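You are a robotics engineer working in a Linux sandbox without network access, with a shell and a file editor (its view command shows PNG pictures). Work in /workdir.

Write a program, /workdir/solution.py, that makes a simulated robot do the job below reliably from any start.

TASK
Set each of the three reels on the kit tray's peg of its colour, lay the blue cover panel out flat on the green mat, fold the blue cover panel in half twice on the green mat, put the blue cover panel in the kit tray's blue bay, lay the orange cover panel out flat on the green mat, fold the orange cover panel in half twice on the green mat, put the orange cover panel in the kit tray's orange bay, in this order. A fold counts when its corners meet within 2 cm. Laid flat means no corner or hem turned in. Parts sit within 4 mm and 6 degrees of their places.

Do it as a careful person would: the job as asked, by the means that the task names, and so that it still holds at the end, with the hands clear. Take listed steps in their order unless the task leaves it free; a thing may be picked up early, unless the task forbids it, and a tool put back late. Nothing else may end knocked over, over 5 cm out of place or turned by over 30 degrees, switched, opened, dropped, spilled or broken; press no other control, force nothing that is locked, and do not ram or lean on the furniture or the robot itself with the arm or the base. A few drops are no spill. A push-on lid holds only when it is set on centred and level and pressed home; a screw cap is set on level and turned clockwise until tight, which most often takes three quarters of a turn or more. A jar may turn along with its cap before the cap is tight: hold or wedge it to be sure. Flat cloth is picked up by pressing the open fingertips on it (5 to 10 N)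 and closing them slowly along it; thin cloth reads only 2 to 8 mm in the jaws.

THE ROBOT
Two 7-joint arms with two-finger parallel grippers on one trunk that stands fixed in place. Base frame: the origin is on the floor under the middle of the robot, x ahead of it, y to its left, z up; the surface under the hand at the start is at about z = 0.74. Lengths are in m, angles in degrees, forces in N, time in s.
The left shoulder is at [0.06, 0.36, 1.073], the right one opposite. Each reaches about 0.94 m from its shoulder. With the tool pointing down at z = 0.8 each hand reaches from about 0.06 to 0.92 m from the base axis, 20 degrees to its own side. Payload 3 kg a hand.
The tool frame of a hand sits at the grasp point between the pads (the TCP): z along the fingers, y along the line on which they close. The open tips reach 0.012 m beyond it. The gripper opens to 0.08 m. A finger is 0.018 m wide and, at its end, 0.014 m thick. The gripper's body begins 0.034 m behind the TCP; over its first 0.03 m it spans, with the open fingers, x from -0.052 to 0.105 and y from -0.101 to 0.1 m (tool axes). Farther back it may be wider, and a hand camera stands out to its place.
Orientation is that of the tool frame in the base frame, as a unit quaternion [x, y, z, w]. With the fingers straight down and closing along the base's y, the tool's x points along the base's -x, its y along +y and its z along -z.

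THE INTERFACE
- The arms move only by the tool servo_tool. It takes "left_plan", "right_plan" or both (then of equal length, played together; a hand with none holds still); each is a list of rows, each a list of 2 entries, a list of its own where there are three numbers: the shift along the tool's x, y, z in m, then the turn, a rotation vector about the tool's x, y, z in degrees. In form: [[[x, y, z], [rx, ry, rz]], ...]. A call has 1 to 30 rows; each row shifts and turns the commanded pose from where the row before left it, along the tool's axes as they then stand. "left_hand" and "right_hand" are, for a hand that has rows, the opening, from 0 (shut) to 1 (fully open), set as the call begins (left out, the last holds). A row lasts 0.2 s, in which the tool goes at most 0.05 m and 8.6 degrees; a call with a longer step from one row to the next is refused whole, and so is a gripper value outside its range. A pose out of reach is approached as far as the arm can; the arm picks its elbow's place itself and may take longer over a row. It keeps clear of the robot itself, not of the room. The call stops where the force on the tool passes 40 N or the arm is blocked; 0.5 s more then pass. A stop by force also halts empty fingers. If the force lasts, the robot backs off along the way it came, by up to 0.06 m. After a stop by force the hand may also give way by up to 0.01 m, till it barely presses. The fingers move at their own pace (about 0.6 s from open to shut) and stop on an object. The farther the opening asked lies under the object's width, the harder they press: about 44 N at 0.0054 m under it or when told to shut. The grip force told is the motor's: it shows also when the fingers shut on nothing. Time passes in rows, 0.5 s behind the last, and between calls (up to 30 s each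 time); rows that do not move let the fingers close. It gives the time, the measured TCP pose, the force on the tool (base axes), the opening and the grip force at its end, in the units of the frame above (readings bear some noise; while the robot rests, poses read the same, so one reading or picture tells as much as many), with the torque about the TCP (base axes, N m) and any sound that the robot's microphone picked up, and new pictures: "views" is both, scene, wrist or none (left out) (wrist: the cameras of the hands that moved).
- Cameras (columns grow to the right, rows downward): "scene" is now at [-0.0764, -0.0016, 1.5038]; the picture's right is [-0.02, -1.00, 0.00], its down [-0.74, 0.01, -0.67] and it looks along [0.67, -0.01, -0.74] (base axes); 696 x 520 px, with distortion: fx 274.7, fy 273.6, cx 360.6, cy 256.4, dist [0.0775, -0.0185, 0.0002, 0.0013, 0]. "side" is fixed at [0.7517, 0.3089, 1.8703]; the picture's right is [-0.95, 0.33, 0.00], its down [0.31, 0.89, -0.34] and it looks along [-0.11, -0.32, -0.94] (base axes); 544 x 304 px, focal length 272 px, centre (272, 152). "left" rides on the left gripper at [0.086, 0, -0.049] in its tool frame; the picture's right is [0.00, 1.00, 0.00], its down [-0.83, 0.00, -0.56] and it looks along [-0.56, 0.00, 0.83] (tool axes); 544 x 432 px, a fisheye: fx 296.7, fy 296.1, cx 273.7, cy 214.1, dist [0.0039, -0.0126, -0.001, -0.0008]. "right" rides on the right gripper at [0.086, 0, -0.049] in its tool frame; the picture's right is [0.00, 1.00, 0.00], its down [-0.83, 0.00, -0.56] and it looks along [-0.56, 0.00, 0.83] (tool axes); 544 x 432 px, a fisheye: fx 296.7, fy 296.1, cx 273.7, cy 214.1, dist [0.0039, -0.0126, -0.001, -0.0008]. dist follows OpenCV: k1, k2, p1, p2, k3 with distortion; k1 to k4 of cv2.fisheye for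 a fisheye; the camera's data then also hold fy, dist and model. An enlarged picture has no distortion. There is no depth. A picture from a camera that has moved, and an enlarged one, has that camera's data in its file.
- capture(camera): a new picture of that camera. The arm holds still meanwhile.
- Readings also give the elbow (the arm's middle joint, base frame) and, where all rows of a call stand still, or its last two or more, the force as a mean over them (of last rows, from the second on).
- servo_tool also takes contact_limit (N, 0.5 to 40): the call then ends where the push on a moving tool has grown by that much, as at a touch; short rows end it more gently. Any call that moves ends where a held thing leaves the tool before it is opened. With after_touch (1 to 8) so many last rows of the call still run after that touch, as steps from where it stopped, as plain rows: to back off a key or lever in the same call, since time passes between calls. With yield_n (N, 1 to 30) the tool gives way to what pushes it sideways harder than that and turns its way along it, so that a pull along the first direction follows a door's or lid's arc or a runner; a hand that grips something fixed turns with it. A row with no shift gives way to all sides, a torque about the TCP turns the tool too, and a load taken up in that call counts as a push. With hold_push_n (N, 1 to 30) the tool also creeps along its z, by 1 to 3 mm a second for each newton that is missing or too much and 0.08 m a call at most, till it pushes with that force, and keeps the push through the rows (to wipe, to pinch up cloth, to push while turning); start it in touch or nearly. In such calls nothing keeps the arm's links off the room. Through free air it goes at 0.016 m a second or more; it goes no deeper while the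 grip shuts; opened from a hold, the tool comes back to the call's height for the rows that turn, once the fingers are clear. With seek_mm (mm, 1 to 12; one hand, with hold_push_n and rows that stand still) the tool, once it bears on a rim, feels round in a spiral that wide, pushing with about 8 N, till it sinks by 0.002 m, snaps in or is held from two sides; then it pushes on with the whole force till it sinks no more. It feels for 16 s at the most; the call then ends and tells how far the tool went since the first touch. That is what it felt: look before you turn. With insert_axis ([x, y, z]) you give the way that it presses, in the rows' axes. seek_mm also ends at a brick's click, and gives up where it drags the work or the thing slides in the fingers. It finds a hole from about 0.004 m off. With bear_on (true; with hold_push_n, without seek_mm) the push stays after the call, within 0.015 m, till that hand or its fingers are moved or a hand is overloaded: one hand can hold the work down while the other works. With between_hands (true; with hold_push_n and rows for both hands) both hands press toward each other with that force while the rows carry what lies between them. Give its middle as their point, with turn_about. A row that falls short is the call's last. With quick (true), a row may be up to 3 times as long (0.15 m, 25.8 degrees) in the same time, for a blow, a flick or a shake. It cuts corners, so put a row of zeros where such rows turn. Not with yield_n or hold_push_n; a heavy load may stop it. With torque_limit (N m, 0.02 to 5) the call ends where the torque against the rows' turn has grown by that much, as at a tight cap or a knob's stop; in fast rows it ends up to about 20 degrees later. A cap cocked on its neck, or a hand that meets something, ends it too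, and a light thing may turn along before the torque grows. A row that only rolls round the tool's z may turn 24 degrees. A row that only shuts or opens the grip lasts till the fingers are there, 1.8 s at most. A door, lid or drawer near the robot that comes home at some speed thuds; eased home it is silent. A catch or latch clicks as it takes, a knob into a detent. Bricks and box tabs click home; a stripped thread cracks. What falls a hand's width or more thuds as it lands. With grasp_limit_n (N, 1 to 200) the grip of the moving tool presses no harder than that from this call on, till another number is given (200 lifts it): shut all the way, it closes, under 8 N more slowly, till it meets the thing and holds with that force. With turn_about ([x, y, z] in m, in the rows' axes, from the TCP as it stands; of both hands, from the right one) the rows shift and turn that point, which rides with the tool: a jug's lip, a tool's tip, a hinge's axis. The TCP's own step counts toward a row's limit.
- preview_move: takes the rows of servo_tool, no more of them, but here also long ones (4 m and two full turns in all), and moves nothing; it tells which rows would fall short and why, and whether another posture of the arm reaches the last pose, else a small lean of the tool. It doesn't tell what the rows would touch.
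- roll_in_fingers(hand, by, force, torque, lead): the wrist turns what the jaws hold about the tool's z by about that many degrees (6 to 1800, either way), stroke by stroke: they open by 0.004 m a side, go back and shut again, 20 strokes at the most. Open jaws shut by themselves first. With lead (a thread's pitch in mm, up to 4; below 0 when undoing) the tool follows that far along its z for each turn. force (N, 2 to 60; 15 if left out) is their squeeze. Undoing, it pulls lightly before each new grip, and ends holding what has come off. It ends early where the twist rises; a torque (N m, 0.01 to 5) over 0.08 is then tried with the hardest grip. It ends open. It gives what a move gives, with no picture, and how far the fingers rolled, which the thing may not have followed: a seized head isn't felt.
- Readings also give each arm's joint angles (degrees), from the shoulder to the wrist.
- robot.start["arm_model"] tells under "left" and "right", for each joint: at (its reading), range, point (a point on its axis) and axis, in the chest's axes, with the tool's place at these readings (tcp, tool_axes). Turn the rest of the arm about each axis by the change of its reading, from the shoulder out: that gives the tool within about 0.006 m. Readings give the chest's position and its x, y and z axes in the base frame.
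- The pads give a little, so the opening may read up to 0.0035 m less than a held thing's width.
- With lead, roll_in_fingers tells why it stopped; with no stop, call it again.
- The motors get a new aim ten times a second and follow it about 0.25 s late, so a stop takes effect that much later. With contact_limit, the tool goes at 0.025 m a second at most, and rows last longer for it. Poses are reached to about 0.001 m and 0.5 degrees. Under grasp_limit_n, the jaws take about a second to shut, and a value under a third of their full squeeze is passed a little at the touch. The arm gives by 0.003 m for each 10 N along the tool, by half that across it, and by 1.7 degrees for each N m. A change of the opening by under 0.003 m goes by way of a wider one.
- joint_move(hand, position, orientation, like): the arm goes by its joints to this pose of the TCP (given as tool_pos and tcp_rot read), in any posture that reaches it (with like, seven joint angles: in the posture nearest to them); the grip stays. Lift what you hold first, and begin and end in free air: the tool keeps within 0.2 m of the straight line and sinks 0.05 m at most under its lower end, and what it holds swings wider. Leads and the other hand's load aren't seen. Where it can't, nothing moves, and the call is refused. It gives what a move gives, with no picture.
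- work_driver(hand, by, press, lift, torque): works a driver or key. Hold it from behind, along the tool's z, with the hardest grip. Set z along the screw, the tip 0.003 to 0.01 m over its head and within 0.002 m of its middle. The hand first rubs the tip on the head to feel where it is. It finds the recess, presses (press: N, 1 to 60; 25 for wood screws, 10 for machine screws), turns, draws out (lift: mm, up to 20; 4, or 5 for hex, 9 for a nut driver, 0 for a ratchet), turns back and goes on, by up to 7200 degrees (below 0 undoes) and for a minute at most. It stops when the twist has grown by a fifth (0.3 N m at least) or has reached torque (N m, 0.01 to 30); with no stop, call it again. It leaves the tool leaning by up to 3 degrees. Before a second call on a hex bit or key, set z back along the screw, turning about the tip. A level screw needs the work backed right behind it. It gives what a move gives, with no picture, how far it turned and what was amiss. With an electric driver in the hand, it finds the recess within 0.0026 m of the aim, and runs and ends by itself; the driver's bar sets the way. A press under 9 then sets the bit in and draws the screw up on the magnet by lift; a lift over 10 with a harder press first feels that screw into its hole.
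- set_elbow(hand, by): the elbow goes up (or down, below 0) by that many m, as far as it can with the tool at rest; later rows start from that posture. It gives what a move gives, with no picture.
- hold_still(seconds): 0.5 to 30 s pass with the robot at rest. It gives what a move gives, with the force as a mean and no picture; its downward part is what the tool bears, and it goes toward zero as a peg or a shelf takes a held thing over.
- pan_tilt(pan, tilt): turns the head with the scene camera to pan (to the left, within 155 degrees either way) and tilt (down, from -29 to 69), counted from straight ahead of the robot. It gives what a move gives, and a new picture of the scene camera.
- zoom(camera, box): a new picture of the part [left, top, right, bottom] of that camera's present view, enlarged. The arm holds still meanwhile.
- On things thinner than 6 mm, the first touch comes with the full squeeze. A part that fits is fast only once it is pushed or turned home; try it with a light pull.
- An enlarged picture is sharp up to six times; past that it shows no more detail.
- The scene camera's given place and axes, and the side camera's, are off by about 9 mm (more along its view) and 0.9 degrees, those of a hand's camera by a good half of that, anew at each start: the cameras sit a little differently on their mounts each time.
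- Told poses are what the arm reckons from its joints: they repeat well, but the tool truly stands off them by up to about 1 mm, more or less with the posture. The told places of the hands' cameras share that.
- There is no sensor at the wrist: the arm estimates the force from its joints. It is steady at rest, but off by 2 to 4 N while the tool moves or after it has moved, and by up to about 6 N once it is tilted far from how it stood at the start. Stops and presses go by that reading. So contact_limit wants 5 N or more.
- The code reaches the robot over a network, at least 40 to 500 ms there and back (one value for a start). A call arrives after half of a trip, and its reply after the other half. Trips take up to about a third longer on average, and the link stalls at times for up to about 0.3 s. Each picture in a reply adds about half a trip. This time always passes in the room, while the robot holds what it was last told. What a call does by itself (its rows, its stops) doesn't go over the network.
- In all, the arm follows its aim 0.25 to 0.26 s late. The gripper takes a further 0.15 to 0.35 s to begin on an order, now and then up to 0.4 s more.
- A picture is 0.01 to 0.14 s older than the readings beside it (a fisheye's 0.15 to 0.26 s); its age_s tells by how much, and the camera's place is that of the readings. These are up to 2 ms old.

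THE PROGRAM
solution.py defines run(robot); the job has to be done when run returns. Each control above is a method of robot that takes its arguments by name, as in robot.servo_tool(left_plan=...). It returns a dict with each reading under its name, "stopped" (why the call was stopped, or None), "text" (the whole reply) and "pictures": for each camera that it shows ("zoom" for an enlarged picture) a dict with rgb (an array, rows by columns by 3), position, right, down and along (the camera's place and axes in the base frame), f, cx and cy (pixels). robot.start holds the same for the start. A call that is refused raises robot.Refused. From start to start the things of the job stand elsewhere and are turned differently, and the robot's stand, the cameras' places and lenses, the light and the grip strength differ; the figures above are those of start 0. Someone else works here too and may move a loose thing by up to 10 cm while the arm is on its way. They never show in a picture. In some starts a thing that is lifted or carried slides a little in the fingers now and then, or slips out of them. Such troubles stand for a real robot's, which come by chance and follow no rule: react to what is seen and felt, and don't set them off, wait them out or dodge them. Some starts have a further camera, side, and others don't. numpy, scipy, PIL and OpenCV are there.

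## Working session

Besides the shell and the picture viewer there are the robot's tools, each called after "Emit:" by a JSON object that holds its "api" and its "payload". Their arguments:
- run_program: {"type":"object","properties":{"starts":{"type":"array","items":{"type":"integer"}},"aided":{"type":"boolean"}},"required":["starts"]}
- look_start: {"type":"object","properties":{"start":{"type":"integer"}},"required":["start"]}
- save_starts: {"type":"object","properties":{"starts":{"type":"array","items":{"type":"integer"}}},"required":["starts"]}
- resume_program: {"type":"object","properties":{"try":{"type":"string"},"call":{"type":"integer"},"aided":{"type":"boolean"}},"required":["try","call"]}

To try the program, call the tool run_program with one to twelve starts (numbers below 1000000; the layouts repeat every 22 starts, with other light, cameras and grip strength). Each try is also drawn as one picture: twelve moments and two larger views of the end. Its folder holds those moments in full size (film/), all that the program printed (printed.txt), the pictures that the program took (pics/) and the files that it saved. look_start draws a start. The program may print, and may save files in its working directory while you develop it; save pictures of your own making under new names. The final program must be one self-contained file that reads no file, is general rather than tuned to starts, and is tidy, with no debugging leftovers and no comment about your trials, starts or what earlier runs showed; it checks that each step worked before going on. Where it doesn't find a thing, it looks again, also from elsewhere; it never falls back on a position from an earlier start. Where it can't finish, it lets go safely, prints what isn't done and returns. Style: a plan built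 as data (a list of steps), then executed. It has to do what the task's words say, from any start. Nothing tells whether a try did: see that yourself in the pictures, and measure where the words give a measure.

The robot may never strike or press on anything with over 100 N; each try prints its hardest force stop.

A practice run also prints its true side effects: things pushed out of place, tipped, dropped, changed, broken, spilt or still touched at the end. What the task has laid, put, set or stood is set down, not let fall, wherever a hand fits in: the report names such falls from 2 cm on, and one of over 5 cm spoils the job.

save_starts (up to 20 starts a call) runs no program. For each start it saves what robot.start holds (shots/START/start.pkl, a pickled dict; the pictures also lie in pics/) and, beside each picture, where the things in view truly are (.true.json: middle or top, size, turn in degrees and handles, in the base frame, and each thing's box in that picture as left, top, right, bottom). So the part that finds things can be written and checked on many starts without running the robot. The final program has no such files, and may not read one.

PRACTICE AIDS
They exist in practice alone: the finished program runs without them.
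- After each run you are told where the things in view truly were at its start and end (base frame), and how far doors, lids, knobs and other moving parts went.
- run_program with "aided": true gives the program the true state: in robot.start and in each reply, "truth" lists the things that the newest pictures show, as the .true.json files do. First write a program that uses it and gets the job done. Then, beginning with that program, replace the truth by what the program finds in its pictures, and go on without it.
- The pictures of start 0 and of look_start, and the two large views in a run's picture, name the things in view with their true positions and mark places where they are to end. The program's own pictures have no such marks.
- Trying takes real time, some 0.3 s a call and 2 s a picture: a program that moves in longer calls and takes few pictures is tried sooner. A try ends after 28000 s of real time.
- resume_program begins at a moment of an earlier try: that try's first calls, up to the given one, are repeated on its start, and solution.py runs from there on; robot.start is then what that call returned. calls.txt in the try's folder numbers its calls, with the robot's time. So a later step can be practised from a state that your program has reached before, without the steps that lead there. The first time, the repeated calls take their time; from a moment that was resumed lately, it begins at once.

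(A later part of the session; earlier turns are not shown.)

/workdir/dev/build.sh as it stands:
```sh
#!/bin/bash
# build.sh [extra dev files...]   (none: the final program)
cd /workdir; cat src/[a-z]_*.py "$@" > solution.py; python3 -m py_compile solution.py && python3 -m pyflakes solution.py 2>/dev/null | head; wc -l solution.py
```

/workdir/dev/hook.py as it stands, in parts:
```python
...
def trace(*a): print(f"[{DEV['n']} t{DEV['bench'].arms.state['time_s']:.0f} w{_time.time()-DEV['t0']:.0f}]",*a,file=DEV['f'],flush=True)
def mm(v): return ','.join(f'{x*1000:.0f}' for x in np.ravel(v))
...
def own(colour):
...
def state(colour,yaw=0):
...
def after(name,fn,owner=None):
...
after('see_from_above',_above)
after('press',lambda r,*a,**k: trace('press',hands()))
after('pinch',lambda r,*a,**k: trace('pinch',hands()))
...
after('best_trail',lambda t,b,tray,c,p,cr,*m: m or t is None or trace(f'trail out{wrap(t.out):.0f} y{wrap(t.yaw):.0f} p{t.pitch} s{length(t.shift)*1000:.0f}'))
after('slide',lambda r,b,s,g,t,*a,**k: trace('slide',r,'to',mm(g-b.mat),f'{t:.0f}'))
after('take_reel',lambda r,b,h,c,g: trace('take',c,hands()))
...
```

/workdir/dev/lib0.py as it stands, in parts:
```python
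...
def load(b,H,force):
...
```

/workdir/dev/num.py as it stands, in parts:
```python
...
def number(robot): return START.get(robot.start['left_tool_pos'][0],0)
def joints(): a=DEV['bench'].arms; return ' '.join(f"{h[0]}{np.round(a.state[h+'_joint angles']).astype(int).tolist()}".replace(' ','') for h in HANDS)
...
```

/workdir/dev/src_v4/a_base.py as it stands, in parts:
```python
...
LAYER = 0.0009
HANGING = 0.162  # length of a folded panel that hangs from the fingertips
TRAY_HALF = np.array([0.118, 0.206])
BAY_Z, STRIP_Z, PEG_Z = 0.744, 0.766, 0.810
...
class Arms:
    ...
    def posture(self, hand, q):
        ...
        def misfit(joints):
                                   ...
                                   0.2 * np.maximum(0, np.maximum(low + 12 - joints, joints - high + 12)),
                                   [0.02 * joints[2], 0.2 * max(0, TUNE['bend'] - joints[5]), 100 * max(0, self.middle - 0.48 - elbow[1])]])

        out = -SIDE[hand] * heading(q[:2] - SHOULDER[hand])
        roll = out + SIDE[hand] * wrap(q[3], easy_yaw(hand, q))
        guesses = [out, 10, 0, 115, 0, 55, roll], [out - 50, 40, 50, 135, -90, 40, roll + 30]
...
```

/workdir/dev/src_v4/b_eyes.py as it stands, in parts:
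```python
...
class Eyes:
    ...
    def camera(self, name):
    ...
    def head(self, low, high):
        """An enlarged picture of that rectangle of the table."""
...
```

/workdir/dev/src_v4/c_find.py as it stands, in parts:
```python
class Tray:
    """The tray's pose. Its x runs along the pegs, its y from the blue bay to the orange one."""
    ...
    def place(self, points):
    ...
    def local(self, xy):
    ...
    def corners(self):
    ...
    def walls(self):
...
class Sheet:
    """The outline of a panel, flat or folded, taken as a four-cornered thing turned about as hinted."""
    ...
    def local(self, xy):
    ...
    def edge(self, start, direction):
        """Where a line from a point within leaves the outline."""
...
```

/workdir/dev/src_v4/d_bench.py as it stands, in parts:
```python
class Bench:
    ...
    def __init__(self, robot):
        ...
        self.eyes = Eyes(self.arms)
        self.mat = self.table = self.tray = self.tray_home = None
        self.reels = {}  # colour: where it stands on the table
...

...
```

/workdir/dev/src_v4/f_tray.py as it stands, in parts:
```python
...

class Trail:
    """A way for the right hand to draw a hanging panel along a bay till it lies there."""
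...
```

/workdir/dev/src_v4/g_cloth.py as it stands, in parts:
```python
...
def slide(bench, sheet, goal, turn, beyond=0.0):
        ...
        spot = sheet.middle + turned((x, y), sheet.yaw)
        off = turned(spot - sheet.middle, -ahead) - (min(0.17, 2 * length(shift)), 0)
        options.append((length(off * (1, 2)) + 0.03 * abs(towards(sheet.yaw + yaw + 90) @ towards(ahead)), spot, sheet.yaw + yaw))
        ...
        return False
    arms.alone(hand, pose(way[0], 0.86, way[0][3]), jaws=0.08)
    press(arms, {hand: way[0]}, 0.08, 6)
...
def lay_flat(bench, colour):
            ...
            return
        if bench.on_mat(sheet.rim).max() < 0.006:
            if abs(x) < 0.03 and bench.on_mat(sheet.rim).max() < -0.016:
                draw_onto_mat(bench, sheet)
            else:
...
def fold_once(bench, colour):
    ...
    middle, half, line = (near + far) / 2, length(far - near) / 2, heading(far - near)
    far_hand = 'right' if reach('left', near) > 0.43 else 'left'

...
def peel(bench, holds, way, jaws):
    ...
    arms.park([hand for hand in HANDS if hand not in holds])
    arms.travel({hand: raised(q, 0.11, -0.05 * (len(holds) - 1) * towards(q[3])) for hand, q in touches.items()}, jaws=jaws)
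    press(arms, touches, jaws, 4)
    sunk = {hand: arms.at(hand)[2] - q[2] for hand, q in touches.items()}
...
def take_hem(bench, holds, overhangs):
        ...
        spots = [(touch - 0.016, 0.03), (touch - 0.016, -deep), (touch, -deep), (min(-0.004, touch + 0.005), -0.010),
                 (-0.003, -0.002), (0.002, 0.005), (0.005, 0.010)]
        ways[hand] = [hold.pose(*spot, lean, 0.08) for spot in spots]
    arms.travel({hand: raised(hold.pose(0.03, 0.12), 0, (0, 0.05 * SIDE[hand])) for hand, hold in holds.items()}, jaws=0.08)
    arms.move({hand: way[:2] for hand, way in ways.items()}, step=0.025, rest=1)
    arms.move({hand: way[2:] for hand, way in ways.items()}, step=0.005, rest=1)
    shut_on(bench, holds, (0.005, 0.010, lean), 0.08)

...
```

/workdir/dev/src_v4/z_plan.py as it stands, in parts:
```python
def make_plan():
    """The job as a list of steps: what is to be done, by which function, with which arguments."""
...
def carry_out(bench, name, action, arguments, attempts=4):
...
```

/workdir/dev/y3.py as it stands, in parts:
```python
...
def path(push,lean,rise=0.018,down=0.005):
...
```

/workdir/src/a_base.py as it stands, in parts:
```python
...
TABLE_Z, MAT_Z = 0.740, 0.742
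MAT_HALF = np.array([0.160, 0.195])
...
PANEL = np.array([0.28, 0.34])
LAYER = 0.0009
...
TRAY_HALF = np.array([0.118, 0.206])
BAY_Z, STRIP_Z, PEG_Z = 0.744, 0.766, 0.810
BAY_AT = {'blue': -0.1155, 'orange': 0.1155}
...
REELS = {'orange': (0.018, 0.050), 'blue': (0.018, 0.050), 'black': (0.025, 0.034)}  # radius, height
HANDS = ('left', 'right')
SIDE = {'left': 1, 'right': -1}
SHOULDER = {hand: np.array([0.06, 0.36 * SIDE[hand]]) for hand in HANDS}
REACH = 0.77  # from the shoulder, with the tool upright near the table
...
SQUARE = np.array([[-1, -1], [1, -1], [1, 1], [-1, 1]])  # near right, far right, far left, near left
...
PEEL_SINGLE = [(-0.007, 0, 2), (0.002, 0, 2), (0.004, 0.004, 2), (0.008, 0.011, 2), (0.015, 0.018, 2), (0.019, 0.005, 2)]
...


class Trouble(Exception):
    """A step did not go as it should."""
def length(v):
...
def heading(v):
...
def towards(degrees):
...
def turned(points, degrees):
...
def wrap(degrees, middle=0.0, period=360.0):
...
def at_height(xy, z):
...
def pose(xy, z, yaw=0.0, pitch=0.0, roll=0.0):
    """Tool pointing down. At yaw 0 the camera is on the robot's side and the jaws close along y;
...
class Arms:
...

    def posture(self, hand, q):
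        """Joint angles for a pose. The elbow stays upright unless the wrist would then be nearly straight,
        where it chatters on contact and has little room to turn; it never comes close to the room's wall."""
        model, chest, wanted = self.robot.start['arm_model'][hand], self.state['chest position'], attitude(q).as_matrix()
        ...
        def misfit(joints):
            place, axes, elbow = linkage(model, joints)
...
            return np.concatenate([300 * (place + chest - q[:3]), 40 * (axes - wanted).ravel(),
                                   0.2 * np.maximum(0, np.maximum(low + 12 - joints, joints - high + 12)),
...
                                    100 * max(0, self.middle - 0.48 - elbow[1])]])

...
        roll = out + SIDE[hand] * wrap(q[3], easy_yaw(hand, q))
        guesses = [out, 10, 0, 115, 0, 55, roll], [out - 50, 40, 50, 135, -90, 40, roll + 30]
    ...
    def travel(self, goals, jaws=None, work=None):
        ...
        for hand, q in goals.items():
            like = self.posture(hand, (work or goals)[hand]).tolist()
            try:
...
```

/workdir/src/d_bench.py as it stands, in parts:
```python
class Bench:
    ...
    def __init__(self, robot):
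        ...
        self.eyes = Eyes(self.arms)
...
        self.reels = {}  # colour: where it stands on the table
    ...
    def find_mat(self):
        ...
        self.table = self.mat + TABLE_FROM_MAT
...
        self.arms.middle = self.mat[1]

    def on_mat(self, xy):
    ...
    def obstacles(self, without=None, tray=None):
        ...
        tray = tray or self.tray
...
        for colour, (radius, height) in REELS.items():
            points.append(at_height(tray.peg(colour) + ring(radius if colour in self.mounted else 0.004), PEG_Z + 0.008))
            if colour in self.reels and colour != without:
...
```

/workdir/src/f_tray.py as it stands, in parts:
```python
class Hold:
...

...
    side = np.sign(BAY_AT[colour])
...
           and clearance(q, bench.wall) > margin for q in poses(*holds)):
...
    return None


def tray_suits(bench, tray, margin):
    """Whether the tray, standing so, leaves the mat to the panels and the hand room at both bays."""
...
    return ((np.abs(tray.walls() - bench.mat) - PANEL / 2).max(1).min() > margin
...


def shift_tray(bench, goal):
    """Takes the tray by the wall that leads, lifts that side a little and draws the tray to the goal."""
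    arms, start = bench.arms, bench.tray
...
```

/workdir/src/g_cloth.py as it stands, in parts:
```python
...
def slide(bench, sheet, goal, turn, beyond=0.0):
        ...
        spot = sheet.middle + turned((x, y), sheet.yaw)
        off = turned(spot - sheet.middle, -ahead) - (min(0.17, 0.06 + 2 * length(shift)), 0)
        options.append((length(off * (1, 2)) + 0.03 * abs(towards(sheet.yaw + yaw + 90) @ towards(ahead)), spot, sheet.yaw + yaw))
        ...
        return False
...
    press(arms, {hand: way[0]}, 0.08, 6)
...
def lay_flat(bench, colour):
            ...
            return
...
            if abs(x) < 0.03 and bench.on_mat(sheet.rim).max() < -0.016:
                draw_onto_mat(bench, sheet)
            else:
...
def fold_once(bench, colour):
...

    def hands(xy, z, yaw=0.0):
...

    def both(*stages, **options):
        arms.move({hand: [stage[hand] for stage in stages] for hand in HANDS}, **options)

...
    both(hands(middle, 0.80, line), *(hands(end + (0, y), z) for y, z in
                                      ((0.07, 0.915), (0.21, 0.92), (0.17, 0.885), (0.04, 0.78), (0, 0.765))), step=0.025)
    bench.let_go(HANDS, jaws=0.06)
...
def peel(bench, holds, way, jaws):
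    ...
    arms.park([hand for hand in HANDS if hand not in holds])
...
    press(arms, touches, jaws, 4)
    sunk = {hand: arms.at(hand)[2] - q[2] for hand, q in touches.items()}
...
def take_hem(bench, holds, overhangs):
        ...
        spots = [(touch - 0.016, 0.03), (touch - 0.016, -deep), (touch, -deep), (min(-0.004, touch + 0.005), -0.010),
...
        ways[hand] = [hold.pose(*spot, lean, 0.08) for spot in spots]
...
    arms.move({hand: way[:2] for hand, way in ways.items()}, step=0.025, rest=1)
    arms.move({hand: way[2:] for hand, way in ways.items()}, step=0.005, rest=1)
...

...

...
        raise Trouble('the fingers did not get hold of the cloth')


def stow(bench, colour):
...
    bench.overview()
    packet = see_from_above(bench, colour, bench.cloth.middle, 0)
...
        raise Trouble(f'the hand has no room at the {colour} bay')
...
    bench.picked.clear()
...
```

```bash
cd /workdir; cp -r src dev/src_v4; python3 - <<'EOF'
import re
def sub(f,a,b,n=1):
    s=open(f).read(); assert a in s,(f,a); open(f,'w').write(s.replace(a,b,n))
A='src/a_base.py'; F='src/f_tray.py'; G='src/g_cloth.py'; E='src/e_reels.py'
sub(A,"HANGING = 0.162  # length of a folded panel that hangs from the fingertips\n","PACKET = 0.145  # from the second crease of a folded panel to its open edges\n")
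s=open(A).read()
s=re.sub(r"PEEL_HEM = .*\nPEEL_CREASE = .*\nTUNE = .*\n","TUNE = dict(bend=38, limit=5, shut=0.0, depth=0.038, pin=8, pitch=8, jaws=0.039, over=0.012, lean=22, deep=0.019, inset=0.0175, aim=(0.0, 0.002), end=0.032, step=0.012, clamp=0.010)\n",s)
open(A,'w').write(s)
sub(A,"""            place, axes, elbow = linkage(model, joints)
""","""            place, axes, elbow = linkage(model, joints)
            inward = -SIDE[hand] * turned(elbow[:2] - SHOULDER[hand], -bearing)[1]
""")
sub(A,"""[0.02 * joints[2], 0.2 * max(0, TUNE['bend'] - joints[5]), 100 * max(0, self.middle - 0.48 - elbow[1])]])

        out = -SIDE[hand] * heading(q[:2] - SHOULDER[hand])
""","""[0.02 * joints[2], 0.2 * max(0, TUNE['bend'] - joints[5]), 30 * max(0, inward),
                                    100 * max(0, self.middle - 0.48 - elbow[1])]])

        bearing = heading(q[:2] - SHOULDER[hand])
        out = -SIDE[hand] * bearing
""")
# tray: new holds
s=open(F).read(); i=s.index('class Trail:'); j=s.index('def shift_tray')
s=s[:i]+'''def carrying_holds(bench, tray, colour, crease, inward, margin=0.0):
    """How the right hand takes a folded panel by its crease, and how it ends with that crease at the bay's outer wall.
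    None if its wrist or its reach does not allow both."""
    side = np.sign(BAY_AT[colour])
    options = [(Hold(crease, inward, inward + turn, 0),
                Hold(tray.place((0, side * (TRAY_HALF[1] - 0.012))), tray.yaw - 90 * side, tray.yaw - 90 * side + turn, 0,
                     BAY_Z + bench.rise(tray))) for turn in (90, -90)]
    poses = lambda pick, drop: [pick.pose(0.04, 0), pick.pose(0.11, 0), drop.pose(0.16, 0), drop.pose(0.02, 0)]
    holds = min(options, key=lambda pair: max(twist('right', q) for q in poses(*pair)))
    wall = bench.obstacles(tray=tray, only_wall=True)
    if all(twist('right', q) < 155 - 300 * margin and 0.30 + margin < reach('right', q) < REACH + 0.012 - margin
           and clearance(q, wall) > margin for q in poses(*holds)):
        return holds
    return None


def tray_suits(bench, tray, margin):
    """Whether the tray, standing so, leaves the mat to the panels and the hand room at both bays."""
    crease = np.array([bench.table[0, 0] + 0.125, bench.handy])
    return ((np.abs(tray.walls() - bench.mat) - PANEL / 2).max(1).min() > margin
            and all(carrying_holds(bench, tray, colour, crease, 0, margin / 2) for colour in BAY_AT))


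'''+s[j:]
s=s.replace("    wall = bench.obstacles(tray=tray, only_wall=True)\n","").replace("clearance(q, wall)","clearance(q, bench.wall)")
open(F,'w').write(s)
D='src/d_bench.py'
sub(D,"self.mat = self.table = self.tray = self.tray_home = None","self.mat = self.table = self.wall = self.handy = self.tray = self.tray_home = None")
sub(D,"        self.arms.middle = self.mat[1]\n","""        self.wall = at_height(np.linspace(self.table[0], (self.table[1, 0], self.table[0, 1]), 24) - (0, 0.015), 0.9)
        self.handy = np.clip(-0.02, self.mat[1] - 0.10, self.mat[1] + 0.10)  # the y on the mat where both arms work best
        self.arms.middle = self.mat[1]
""")
sub(D,"""        points = [at_height(tray.walls(), STRIP_Z + 0.002),
                  at_height(np.linspace(self.table[0], (self.table[1, 0], self.table[0, 1]), 24) - (0, 0.015), 0.9)]
""","""        points = [at_height(tray.walls(), STRIP_Z + 0.002), self.wall]
""")
# cloth
sub(G,"arms.alone(hand, pose(way[0], 0.86, way[0][3]), jaws=0.08)","arms.alone(hand, pose(way[0], 0.86, way[0][3]), jaws=0.08, work=way[0])")
sub(G,"(min(0.17, 2 * length(shift)), 0)","(min(0.17, 0.06 + 2 * length(shift)), 0)")
sub(G,"""        if bench.on_mat(sheet.rim).max() < 0.006:
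            if abs(x) < 0.03 and bench.on_mat(sheet.rim).max() < -0.016:
""","""        leading = np.linspace(*sheet.corners[:2], 15) - mat
        if np.any((np.abs(leading[:, 0]) < MAT_HALF[0]) & (leading[:, 1] > MAT_HALF[1] - 0.008)) or y > 0.36:
            if abs(x) < 0.03 and bench.on_mat(sheet.rim).max() < -0.016:
""")
s=open(G).read(); i=s.index("    far_hand = 'right' if"); j=s.index("    both(hands(middle, 0.80")
s=s[:i]+'''
    def hands(xy, z, yaw=0.0):
        return {hand: pose(xy - SIDE[hand] * half * towards(yaw), z, yaw + 180, SIDE[hand] * TUNE['pitch']) for hand in HANDS}

    def both(*stages, **options):
        arms.move({hand: [stage[hand] for stage in stages] for hand in HANDS}, **options)

    touches = hands(middle, MAT_Z + LAYER + tip_height(TUNE['pitch']), line)
    arms.travel(hands(middle, 0.87, line), jaws=TUNE['jaws'], work=touches)
    pinch(bench, touches, TUNE['jaws'])
    end = np.array([bench.table[0, 0] - TUNE['over'] + TUNE['inset'] + half, bench.handy - PANEL[1] / 4])
'''+s[j:]
s=s.replace("((0.07, 0.915), (0.21, 0.92), (0.17, 0.885), (0.04, 0.78), (0, 0.765))","((0.07, 0.915), (0.21, 0.92), (0.17, 0.885), (0.04, 0.78), (0, 0.765))")
s=s.replace("""    arms.travel({hand: raised(q, 0.11, -0.05 * (len(holds) - 1) * towards(q[3])) for hand, q in touches.items()}, jaws=jaws)
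""","""    arms.travel({hand: raised(q, 0.11) for hand, q in touches.items()}, jaws=jaws, work=touches)
""")
s=s.replace("""                 (-0.003, -0.002), (0.002, 0.005), (0.005, 0.010)]""","""                 (-0.003, -0.002), (TUNE['clamp'] / 2 - 0.001, 0.005), (TUNE['clamp'], 0.010)]""")
s=s.replace("""    arms.travel({hand: raised(hold.pose(0.03, 0.12), 0, (0, 0.05 * SIDE[hand])) for hand, hold in holds.items()}, jaws=0.08)
""","""    arms.travel({hand: raised(hold.pose(0, 0.11, lean, 0.08), 0, (0, 0.05 * SIDE[hand])) for hand, hold in holds.items()},
                jaws=0.08, work={hand: way[1] for hand, way in ways.items()})
""")
s=s.replace("shut_on(bench, holds, (0.005, 0.010, lean), 0.08)","shut_on(bench, holds, (TUNE['clamp'], 0.010, lean), 0.08)")
i=s.index('def stow(')
s=s[:i]+'''def scoop(bench, at):
    """One fingertip pins the folded panel behind its crease; the other rolls the crease up against it, without crushing it."""
    arms, gaps = bench.arms, np.linspace(TUNE['depth'] + 0.008, 0.010, 9)
    touch = at(0, 0.003, gaps[0])
    arms.alone('right', raised(touch, 0.11), jaws=gaps[0], work=touch)
    press(arms, {'right': touch}, gaps[0], TUNE['pin'])
    bench.picked['right'] = touch
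    for wide, gap in zip(gaps[:-1], gaps[1:]):
        arms.play({'right': [at(0, 0, wide), at(0, 0, gap)]}, jaws=gap, grasp_limit_n=200)
    arms.wait(['right'], 4, jaws=TUNE['shut'], grasp_limit_n=TUNE['limit'])
    if not 0.0012 < arms.width('right') < 0.02:
        raise Trouble('the fingers did not get hold of the cloth')


def stow(bench, colour):
    """Takes the folded panel by its second crease and trails it across its bay, from the pegs outward."""
    arms, hang = bench.arms, PACKET - TUNE['depth']
    bench.overview()
    packet = see_from_above(bench, colour, bench.cloth.middle, 0)
    holds = carrying_holds(bench, bench.tray, colour, packet.edge(packet.middle, packet.yaw + 180), packet.yaw)
    if holds is None:
        raise Trouble(f'the hand has no room at the {colour} bay')
    pick, drop = (lambda along, up, jaws=0.010, hold=hold: hold.pose(TUNE['depth'] + along - jaws, up, 0, jaws) for hold in holds)
    scoop(bench, pick)
    arms.go('right', pick(0.01, 0.03), pick(0.5 * hang, 0.85 * hang), pick(0.7 * hang, hang + 0.05), pick(0.7 * hang, hang + 0.11), step=0.025)
    arms.go('right', drop(hang - 0.015, hang + 0.11), step=0.025, rest=2)
    arms.go('right', drop(hang - 0.015, hang + 0.045), drop(hang + 0.012, hang + 0.03), drop(hang, hang + 0.008), drop(hang - 0.04, hang - 0.02),
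            drop(0.03, 0.04), drop(0, 0.008), step=0.018, rest=1)
    arms.go('right', drop(0, 0.008, 0.018), jaws=0.018)
    bench.picked.clear()
    arms.go('right', drop(0, 0.010, 0.028), jaws=0.028, grasp_limit_n=200)
    arms.go('right', drop(0, 0.04, 0.028), step=0.01)
    bench.cloth = see_from_above(bench, colour, bench.tray.place((0, BAY_AT[colour])), holds[1].inward)
'''
open(G,'w').write(s)
EOF
grep -n "HANGING\|best_trail\|Trail" src/*.py dev/hook.py; python3 - <<'EOF'
import os; os.chdir('/workdir'); os.system('python3 dev/t11.py | grep -E "mat|scoop|slide|pinch|hem"')
EOF
cat dev/tab.py | head -20; cat dev/sol.py
```

```text
dev/hook.py:67:after('best_trail',lambda t,b,tray,c,p,cr,*m: m or t is None or trace(f'trail out{wrap(t.out):.0f} y{wrap(t.yaw):.0f} p{t.pitch} s{length(t.shift)*1000:.0f}'))
mat 0.44 0.065
pinch   l [-21, 42, 56, 147, -94, 38, -63] sw36 elbow [0.31, 0.39, 1.28]  
pinch   r [39, 48, 0, 94, 7, 45, -146] sw-0 elbow [0.28, -0.18, 1.22]  
hem     r [-14, 33, 52, 158, -136, 37, 76] sw28 elbow [0.29, -0.35, 1.31]  
hem     l [-5, 35, 51, 153, -129, 37, 75] sw28 elbow [0.29, 0.32, 1.3]  
scoop   r [-15, 47, 52, 133, -71, 37, 3] sw37 elbow [0.33, -0.37, 1.25]  
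scoop   r [-15, 47, 52, 133, -71, 37, -177] sw37 elbow [0.33, -0.37, 1.25]  
slide   r [-26, 46, 53, 134, -72, 37, -6] sw36 elbow [0.33, -0.42, 1.25]  
mat 0.44 -0.135
pinch   l [20, 45, 41, 120, -67, 37, -70] sw29 elbow [0.29, 0.22, 1.25]  
pinch   r [-9, 41, 31, 118, -30, 37, -138] sw20 elbow [0.32, -0.36, 1.26]  
hem     r [-17, 33, 53, 160, -138, 37, 76] sw28 elbow [0.28, -0.36, 1.31]  
hem     l [-2, 35, 50, 151, -127, 37, 74] sw28 elbow [0.29, 0.31, 1.3]  
scoop   r [-18, 47, 53, 135, -73, 38, 3] sw37 elbow [0.33, -0.38, 1.25]  
scoop   r [78, 30, -27, 138, 43, 20, 103] sw-13 elbow [0.14, -0.15, 1.31] ERR 1 1 
slide   r [-63, 46, 58, 147, -84, 38, -23] sw39 elbow [0.24, -0.56, 1.26]  
mat 0.49 0.015
pinch   l [-12, 45, 52, 136, -85, 37, -71] sw35 elbow [0.33, 0.35, 1.26]  
pinch   r [33, 50, 0, 90, 6, 47, -151] sw-0 elbow [0.31, -0.2, 1.21]  
hem     r [-24, 40, 54, 154, -135, 38, 63] sw34 elbow [0.31, -0.4, 1.28]  
hem     l [-15, 40, 52, 149, -129, 37, 64] sw33 elbow [0.31, 0.36, 1.28]  
scoop   r [-13, 47, 49, 127, -66, 37, -5] sw35 elbow [0.34, -0.36, 1.25]  
scoop   r [68, 33, -22, 130, 33, 23, 108] sw-12 elbow [0.18, -0.15, 1.3] ERR 1 1 
slide   r [-32, 47, 51, 131, -70, 37, -16] sw36 elbow [0.32, -0.44, 1.25]  
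mat 0.59 0.015
pinch   l [-12, 48, 48, 125, -77, 37, -87] sw34 elbow [0.34, 0.36, 1.24]  
pinch   r [29, 68, 0, 55, 4, 64, -153] sw0 elbow [0.34, -0.2, 1.11]  
hem     r [-35, 52, 56, 144, -129, 37, 40] sw44 elbow [0.33, -0.47, 1.23]  
hem     l [-26, 51, 55, 139, -125, 38, 43] sw42 elbow [0.34, 0.42, 1.23]  
scoop   r [-4, 48, 39, 113, -50, 37, -23] sw28 elbow [0.34, -0.33, 1.24]  
scoop   r [53, 39, -16, 115, 23, 29, 110] sw-11 elbow [0.24, -0.17, 1.27]  
slide   r [-19, 48, 41, 115, -53, 37, -33] sw30 elbow [0.34, -0.4, 1.24]  
import json,glob,numpy as np
def tr(s):
    d={}
    for f in glob.glob(f'shots/{s}/pics/*.true.json'):
        j=json.load(open(f)); j=j if isinstance(j,list) else j.get('things',j)
        for t in j: d[t['name']]=t
    return d
if __name__=='__main__':
  for s in range(22):
    d=tr(s); m=np.array(d['green mat']['top'][:2]); t=d['kit tray']
    R=lambda p:(np.hypot(p[0]-.06,p[1]+.36),np.hypot(p[0]-.06,p[1]-.36))
    f=lambda p:f'{p[0]*100:.0f},{p[1]*100:.0f}'
    print(s,'mat',f(m),'tray',f(t['centre']),'rel',f(np.array(t['centre'][:2])-m),[v for k,v in t.items() if 'turn' in k or 'yaw' in k],'bays',*[f(d[f"kit tray's {c} bay"]['top'])+f"({R(d[f'''kit tray's {c} bay''']['top'])[0]*100:.0f})" for c in('blue','orange')],'| reels',*[f(d[n]['centre'])+'(%.0f/%.0f)'%tuple(np.array(R(d[n]['centre']))*100) for n in('orange thread reel','blue thread reel','elastic reel') if n in d],'| B',f(np.array(d['blue cover panel']['centre'][:2])-m),'O',f(np.array(d['orange cover panel']['centre'][:2])-m))
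import glob as _g
for _f in sorted(_g.glob('/workdir/src/[a-z]_*.py')): exec(compile(open(_f).read(),_f,'exec'))
np.set_printoptions(precision=1,suppress=True,linewidth=200)
```

```bash
cd /workdir; python3 - <<'EOF'
def sub(f,a,b,n=1):
    s=open(f).read(); assert a in s,(f,a); open(f,'w').write(s.replace(a,b,n))
A='src/a_base.py'; G='src/g_cloth.py'; H='dev/hook.py'
sub(A,"def posture(self, hand, q):","def posture(self, hand, q, bend):")
sub(A,"""The elbow stays upright unless the wrist would then be nearly straight,
        where it chatters on contact and has little room to turn; it never comes close to the room's wall.""","""The elbow stays upright, unless it has to swing outward for the wrist to bend
        by that many degrees: a straight wrist chatters on contact. It never comes close to the room's wall.""")
sub(A,"0.2 * max(0, TUNE['bend'] - joints[5])","0.2 * max(0, bend - joints[5])")
sub(A,"like = self.posture(hand, (work or goals)[hand]).tolist()","like = (self.posture(hand, work[hand], TUNE['bend']) if work else self.posture(hand, q, -20)).tolist()")
sub(G,"arms.alone('right', raised(touch, 0.11), jaws=gaps[0], work=touch)","arms.alone('right', raised(touch, 0.11), jaws=gaps[0])")
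s=open(H).read(); i=s.index("after('best_trail'"); j=s.index("after('slide'")
s=s[:i]+"""after('carrying_holds',lambda t,b,tray,c,p,cr,*m: m or t is None or trace(f'holds pick y{wrap(t[0].yaw):.0f} drop y{wrap(t[1].yaw):.0f} r{reach("right",t[1].edge):.2f}'))
"""+s[j:]
s=s.replace("after('press',lambda r,*a,**k: trace('press',hands()))","after('press',lambda r,*a,**k: trace('press',hands(),'j6',[round(DEV['bench'].arms.state[h+'_joint angles'][5]) for h in a[1]]))")
open(H,'w').write(s)
EOF
cat > dev/z1.py <<'EOF'


def tell(*a): trace('>>',*a)
def bay(colour):
    """corners in the bay's frame: x along the pegs, y outward from the bay's middle"""
    C,t=own(colour); b=DEV['bench']; s=np.sign(BAY_AT[colour])
    L=b.tray.local(C[:,:2]); return ' '.join(mm([l[0],l[1]*s-0.1155,c[2]-.744]) for l,c in zip(L,C))
def _scooped(r,b,at):
    b.eyes.camera('right'); tell('scooped',hands(),state(DEV['colour'])[2:])
after('scoop',_scooped)
after('stow',lambda r,b,c: tell('stowed',state(c)[2:9],bay(c),state(c)[-6:]))
after('fold_again',lambda r,b,c: tell('fold2',state(c)[2:]))
after('fold_once',lambda r,b,c: tell('fold1',state(c)[2:]))
_go=Arms.go
def _go2(self,hand,*way,**k):
    _go(self,hand,*way,**k)
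    if _sys._getframe(1).f_code.co_name=='stow':
        if k.get('rest')==2: DEV['bench'].eyes.camera('scene'); C=own(DEV['colour'])[0]; tell('hang w',mm(self.width(hand)),mm(self.at(hand)[2]-C[:,2]),joints())
        if k.get('rest')==1: DEV['bench'].eyes.camera('right'); tell('laid w',mm(self.width(hand)),state(DEV['colour'])[2:9],joints())
Arms.go=_go2
def run(robot):
    bench=Bench(robot); N=number(robot)
    for name,action,args in make_plan():
        if action is lay_flat:
            DEV['colour']=args[0]; V=N+(args[0]=='orange')
            TUNE.update([dict(limit=4,shut=0),dict(limit=10,shut=0),dict(limit=200,shut=0.007)][V%3]); TUNE.update([dict(clamp=0.005,end=0.032),dict(clamp=0.010,end=0.034)][V%2])
            tell('VARIANT',args[0],{k:TUNE[k] for k in('limit','shut','clamp')})
        ok=carry_out(bench,name,action,args,1 if action in(fold_again,) else 3 if action is lay_flat else 2)
        if not ok and 'reel' not in name: break
    bench.arms.park(); bench.eyes.head(*bench.table); trace('END',state('blue'),'|',state('orange'))
EOF
cat > dev/mock.py <<'EOF'
# dry run of the cloth steps with ideal kinematics, for all layouts
import sys,pickle,time; sys.path.insert(0,'dev')
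exec(open('dev/sol.py').read()); from tab import tr
class R:
    class Refused(Exception): pass
    def __init__(s,st): s.start=st; s.s={k:v for k,v in st.items() if k!='pictures'}; s.log=[]; s.calls=0; s.rows=0
    def servo_tool(s,**k):
        s.calls+=1; s.rows+=max(len(k.get(h+'_plan',[])) for h in HANDS)
        for h in HANDS:
            p=np.array(s.s[h+'_tool_pos']); q=Rotation.from_quat(s.s[h+'_tcp_rot']); m=3 if k.get('quick') else 1
            for d,r in k.get(h+'_plan',[]):
                assert length(d)<=0.05*m and length(r)<=8.6*m,(d,r)
                p=p+q.apply(d); q=q*Rotation.from_rotvec(r,degrees=True)
                yaw=heading(q.as_matrix()[:2,1])-90
                s.log.append((h,reach(h,p-q.apply((0,0,.19))),abs(wrap(yaw-easy_yaw(h,p))),p[2]))
            s.s[h+'_tool_pos']=p; s.s[h+'_tcp_rot']=q.as_quat()
            if h+'_hand' in k: s.s[h+'_gripper_width']=max(0.002,k[h+'_hand']*.08)
            s.s[h+'_ft_force']=[0,0,6]
        return dict(s.s,stopped=None)
    def joint_move(s,hand,position,orientation,like): s.s[hand+'_tool_pos']=position; s.s[hand+'_tcp_rot']=orientation; return dict(s.s,stopped=None)
    def take(s):
        o=' '.join(f"{h[0]}{min(l[1] for l in L):.2f}-{max(l[1] for l in L):.2f}/{max(l[2] for l in L):.0f}" for h in HANDS for L in [[l for l in s.log if l[0]==h and l[3]<1.0]] if L); s.log=[]; return o
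def rect(c,size,yaw=0):
    C=c+turned(np.array(size)/2*SQUARE,yaw); return Sheet(np.concatenate([np.linspace(a,b,200,endpoint=False) for a,b in zip(C,np.roll(C,-1,0))]))
for n in map(int,sys.argv[1:]) if sys.argv[1:] else range(22):
    d=tr(n); r=R(pickle.load(open(f'shots/{n}/start.pkl','rb'))); b=Bench(r); m=np.array(d['green mat']['top'][:2]); b.eyes.calibrate=lambda rise: m; b.find_mat()
    b.arms.posture=lambda *a: np.zeros(7)
    c=np.array(d['kit tray']['centre'][:2]); o=np.array(d["kit tray's orange bay"]['top'][:2]); b.tray=home=Tray(c,heading(o-c)-90); b.mounted=set(REELS)
    b.overview=lambda: b.arms.park(); b.eyes.camera=lambda h: None; b.track_tray=lambda v: False
    t0=time.time(); clear_mat(b); out=f"{n} mat {b.mat*100} tray {(home.middle-b.mat)*100} {wrap(home.yaw):.0f} moved {(b.tray.middle-home.middle)*100} {b.tray.yaw-home.yaw:.0f} {time.time()-t0:.1f}s"; r.take()
    see_panel=lambda b,*a,**k: rect(b.mat,PANEL)
    def see_from_above(b,c,xy,hint): b.arms.park(['left']); return rect(xy,SIZES.pop(0))
    for colour in BAY_AT:
        SIZES=[(.292,.172),(.145,.172),(.145,.172),(.145,.172)]
        fold_once(b,colour); a=r.take(); fold_again(b,colour); f=r.take()
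        stow(b,colour)
        out+=f' | {r.take()}'
    print(out,flush=True)
EOF
timeout 500 python3 dev/mock.py
```

```text
0 mat [59.   1.5] tray [  6.7 -40.3] 120 moved [0. 1.] -8 0.3s | r0.59-0.76/116 | r0.45-0.67/78
1 mat [ 44.  -13.5] tray [ 13.3 -23.2] -99 moved [  0. -13.] 0 0.4s | r0.36-0.54/53 | r0.47-0.70/131
2 mat [44.   6.5] tray [ 11.6 -38.7] 68 moved [ 0. -3.] 8 0.4s | r0.48-0.66/149 | r0.33-0.55/29
3 mat [54.  -3.5] tray [  1.  -17.5] -3 moved [ 12. -19.] -56 0.8s | r0.48-0.63/91 | r0.55-0.76/108
4 mat [49.   1.5] tray [ 12.1 -39.7] 113 moved [0. 0.] 0 0.0s | r0.52-0.71/116 | r0.40-0.59/80
5 mat [54.  -3.5] tray [  5.1 -34.9] 96 moved [0. 0.] 0 0.0s | r0.55-0.70/129 | r0.36-0.63/58
6 mat [44.  -3.5] tray [ 16.2 -37.8] -95 moved [0. 0.] 0 0.0s | r0.37-0.55/46 | r0.48-0.71/135
7 mat [44.  -3.5] tray [  5.1 -37.2] 106 moved [4. 0.] 0 0.3s | r0.48-0.63/119 | r0.32-0.55/77
8 mat [54.  -3.5] tray [  5.8 -33.3] -90 moved [0. 0.] 0 0.0s | r0.37-0.63/46 | r0.55-0.71/135
9 mat [49.   1.5] tray [ 15.7 -33.2] -132 moved [ 0. -3.] 32 0.5s | r0.42-0.59/33 | r0.52-0.75/146
10 mat [59.  -8.5] tray [ 10.5 -28.9] 91 moved [-6. -4.] 0 0.5s | r0.59-0.75/130 | r0.41-0.67/55
11 mat [49.   1.5] tray [  9.2 -40.8] -100 moved [0. 0.] 0 0.0s | r0.35-0.59/38 | r0.52-0.69/141
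12 mat [49.  -8.5] tray [ 14.9 -38.4] -97 moved [0. 0.] 0 0.0s | r0.42-0.59/50 | r0.52-0.76/132
13 mat [49.   1.5] tray [  5.1 -37.4] -80 moved [0. 0.] 0 0.0s | r0.31-0.59/60 | r0.52-0.65/128
14 mat [49.   1.5] tray [ 11.2 -40.8] 92 moved [0. 0.] 0 0.0s | r0.52-0.71/130 | r0.37-0.59/54
15 mat [49.   1.5] tray [  0.6 -19.8] -173 moved [  8. -17.] 72 0.8s | r0.35-0.59/33 | r0.52-0.68/145
16 mat [49.   1.5] tray [  9.6 -37.2] -98 moved [0. 0.] 0 0.0s | r0.36-0.59/35 | r0.52-0.69/143
17 mat [49.   1.5] tray [ 13.5 -36.3] 113 moved [0. 0.] 0 0.0s | r0.52-0.73/118 | r0.41-0.59/75
18 mat [49.  -8.5] tray [  8.3 -37.6] 93 moved [0. 0.] 0 0.0s | r0.52-0.69/124 | r0.36-0.59/66
19 mat [54.  -3.5] tray [  7.7 -32. ] 16 moved [ 2. -7.] 56 0.6s | r0.55-0.75/146 | r0.42-0.63/32
20 mat [59.   1.5] tray [ 10.6 -41. ] 117 moved [-4.  1.] -8 0.4s | r0.59-0.76/118 | r0.44-0.67/74
21 mat [49.   1.5] tray [ 16.4 -38.9] -97 moved [0. 0.] 0 0.0s | r0.43-0.59/39 | r0.52-0.76/140
```

```bash
cd /workdir; dev/build.sh dev/hook.py dev/num.py dev/z1.py
```

```text
1303 solution.py
```

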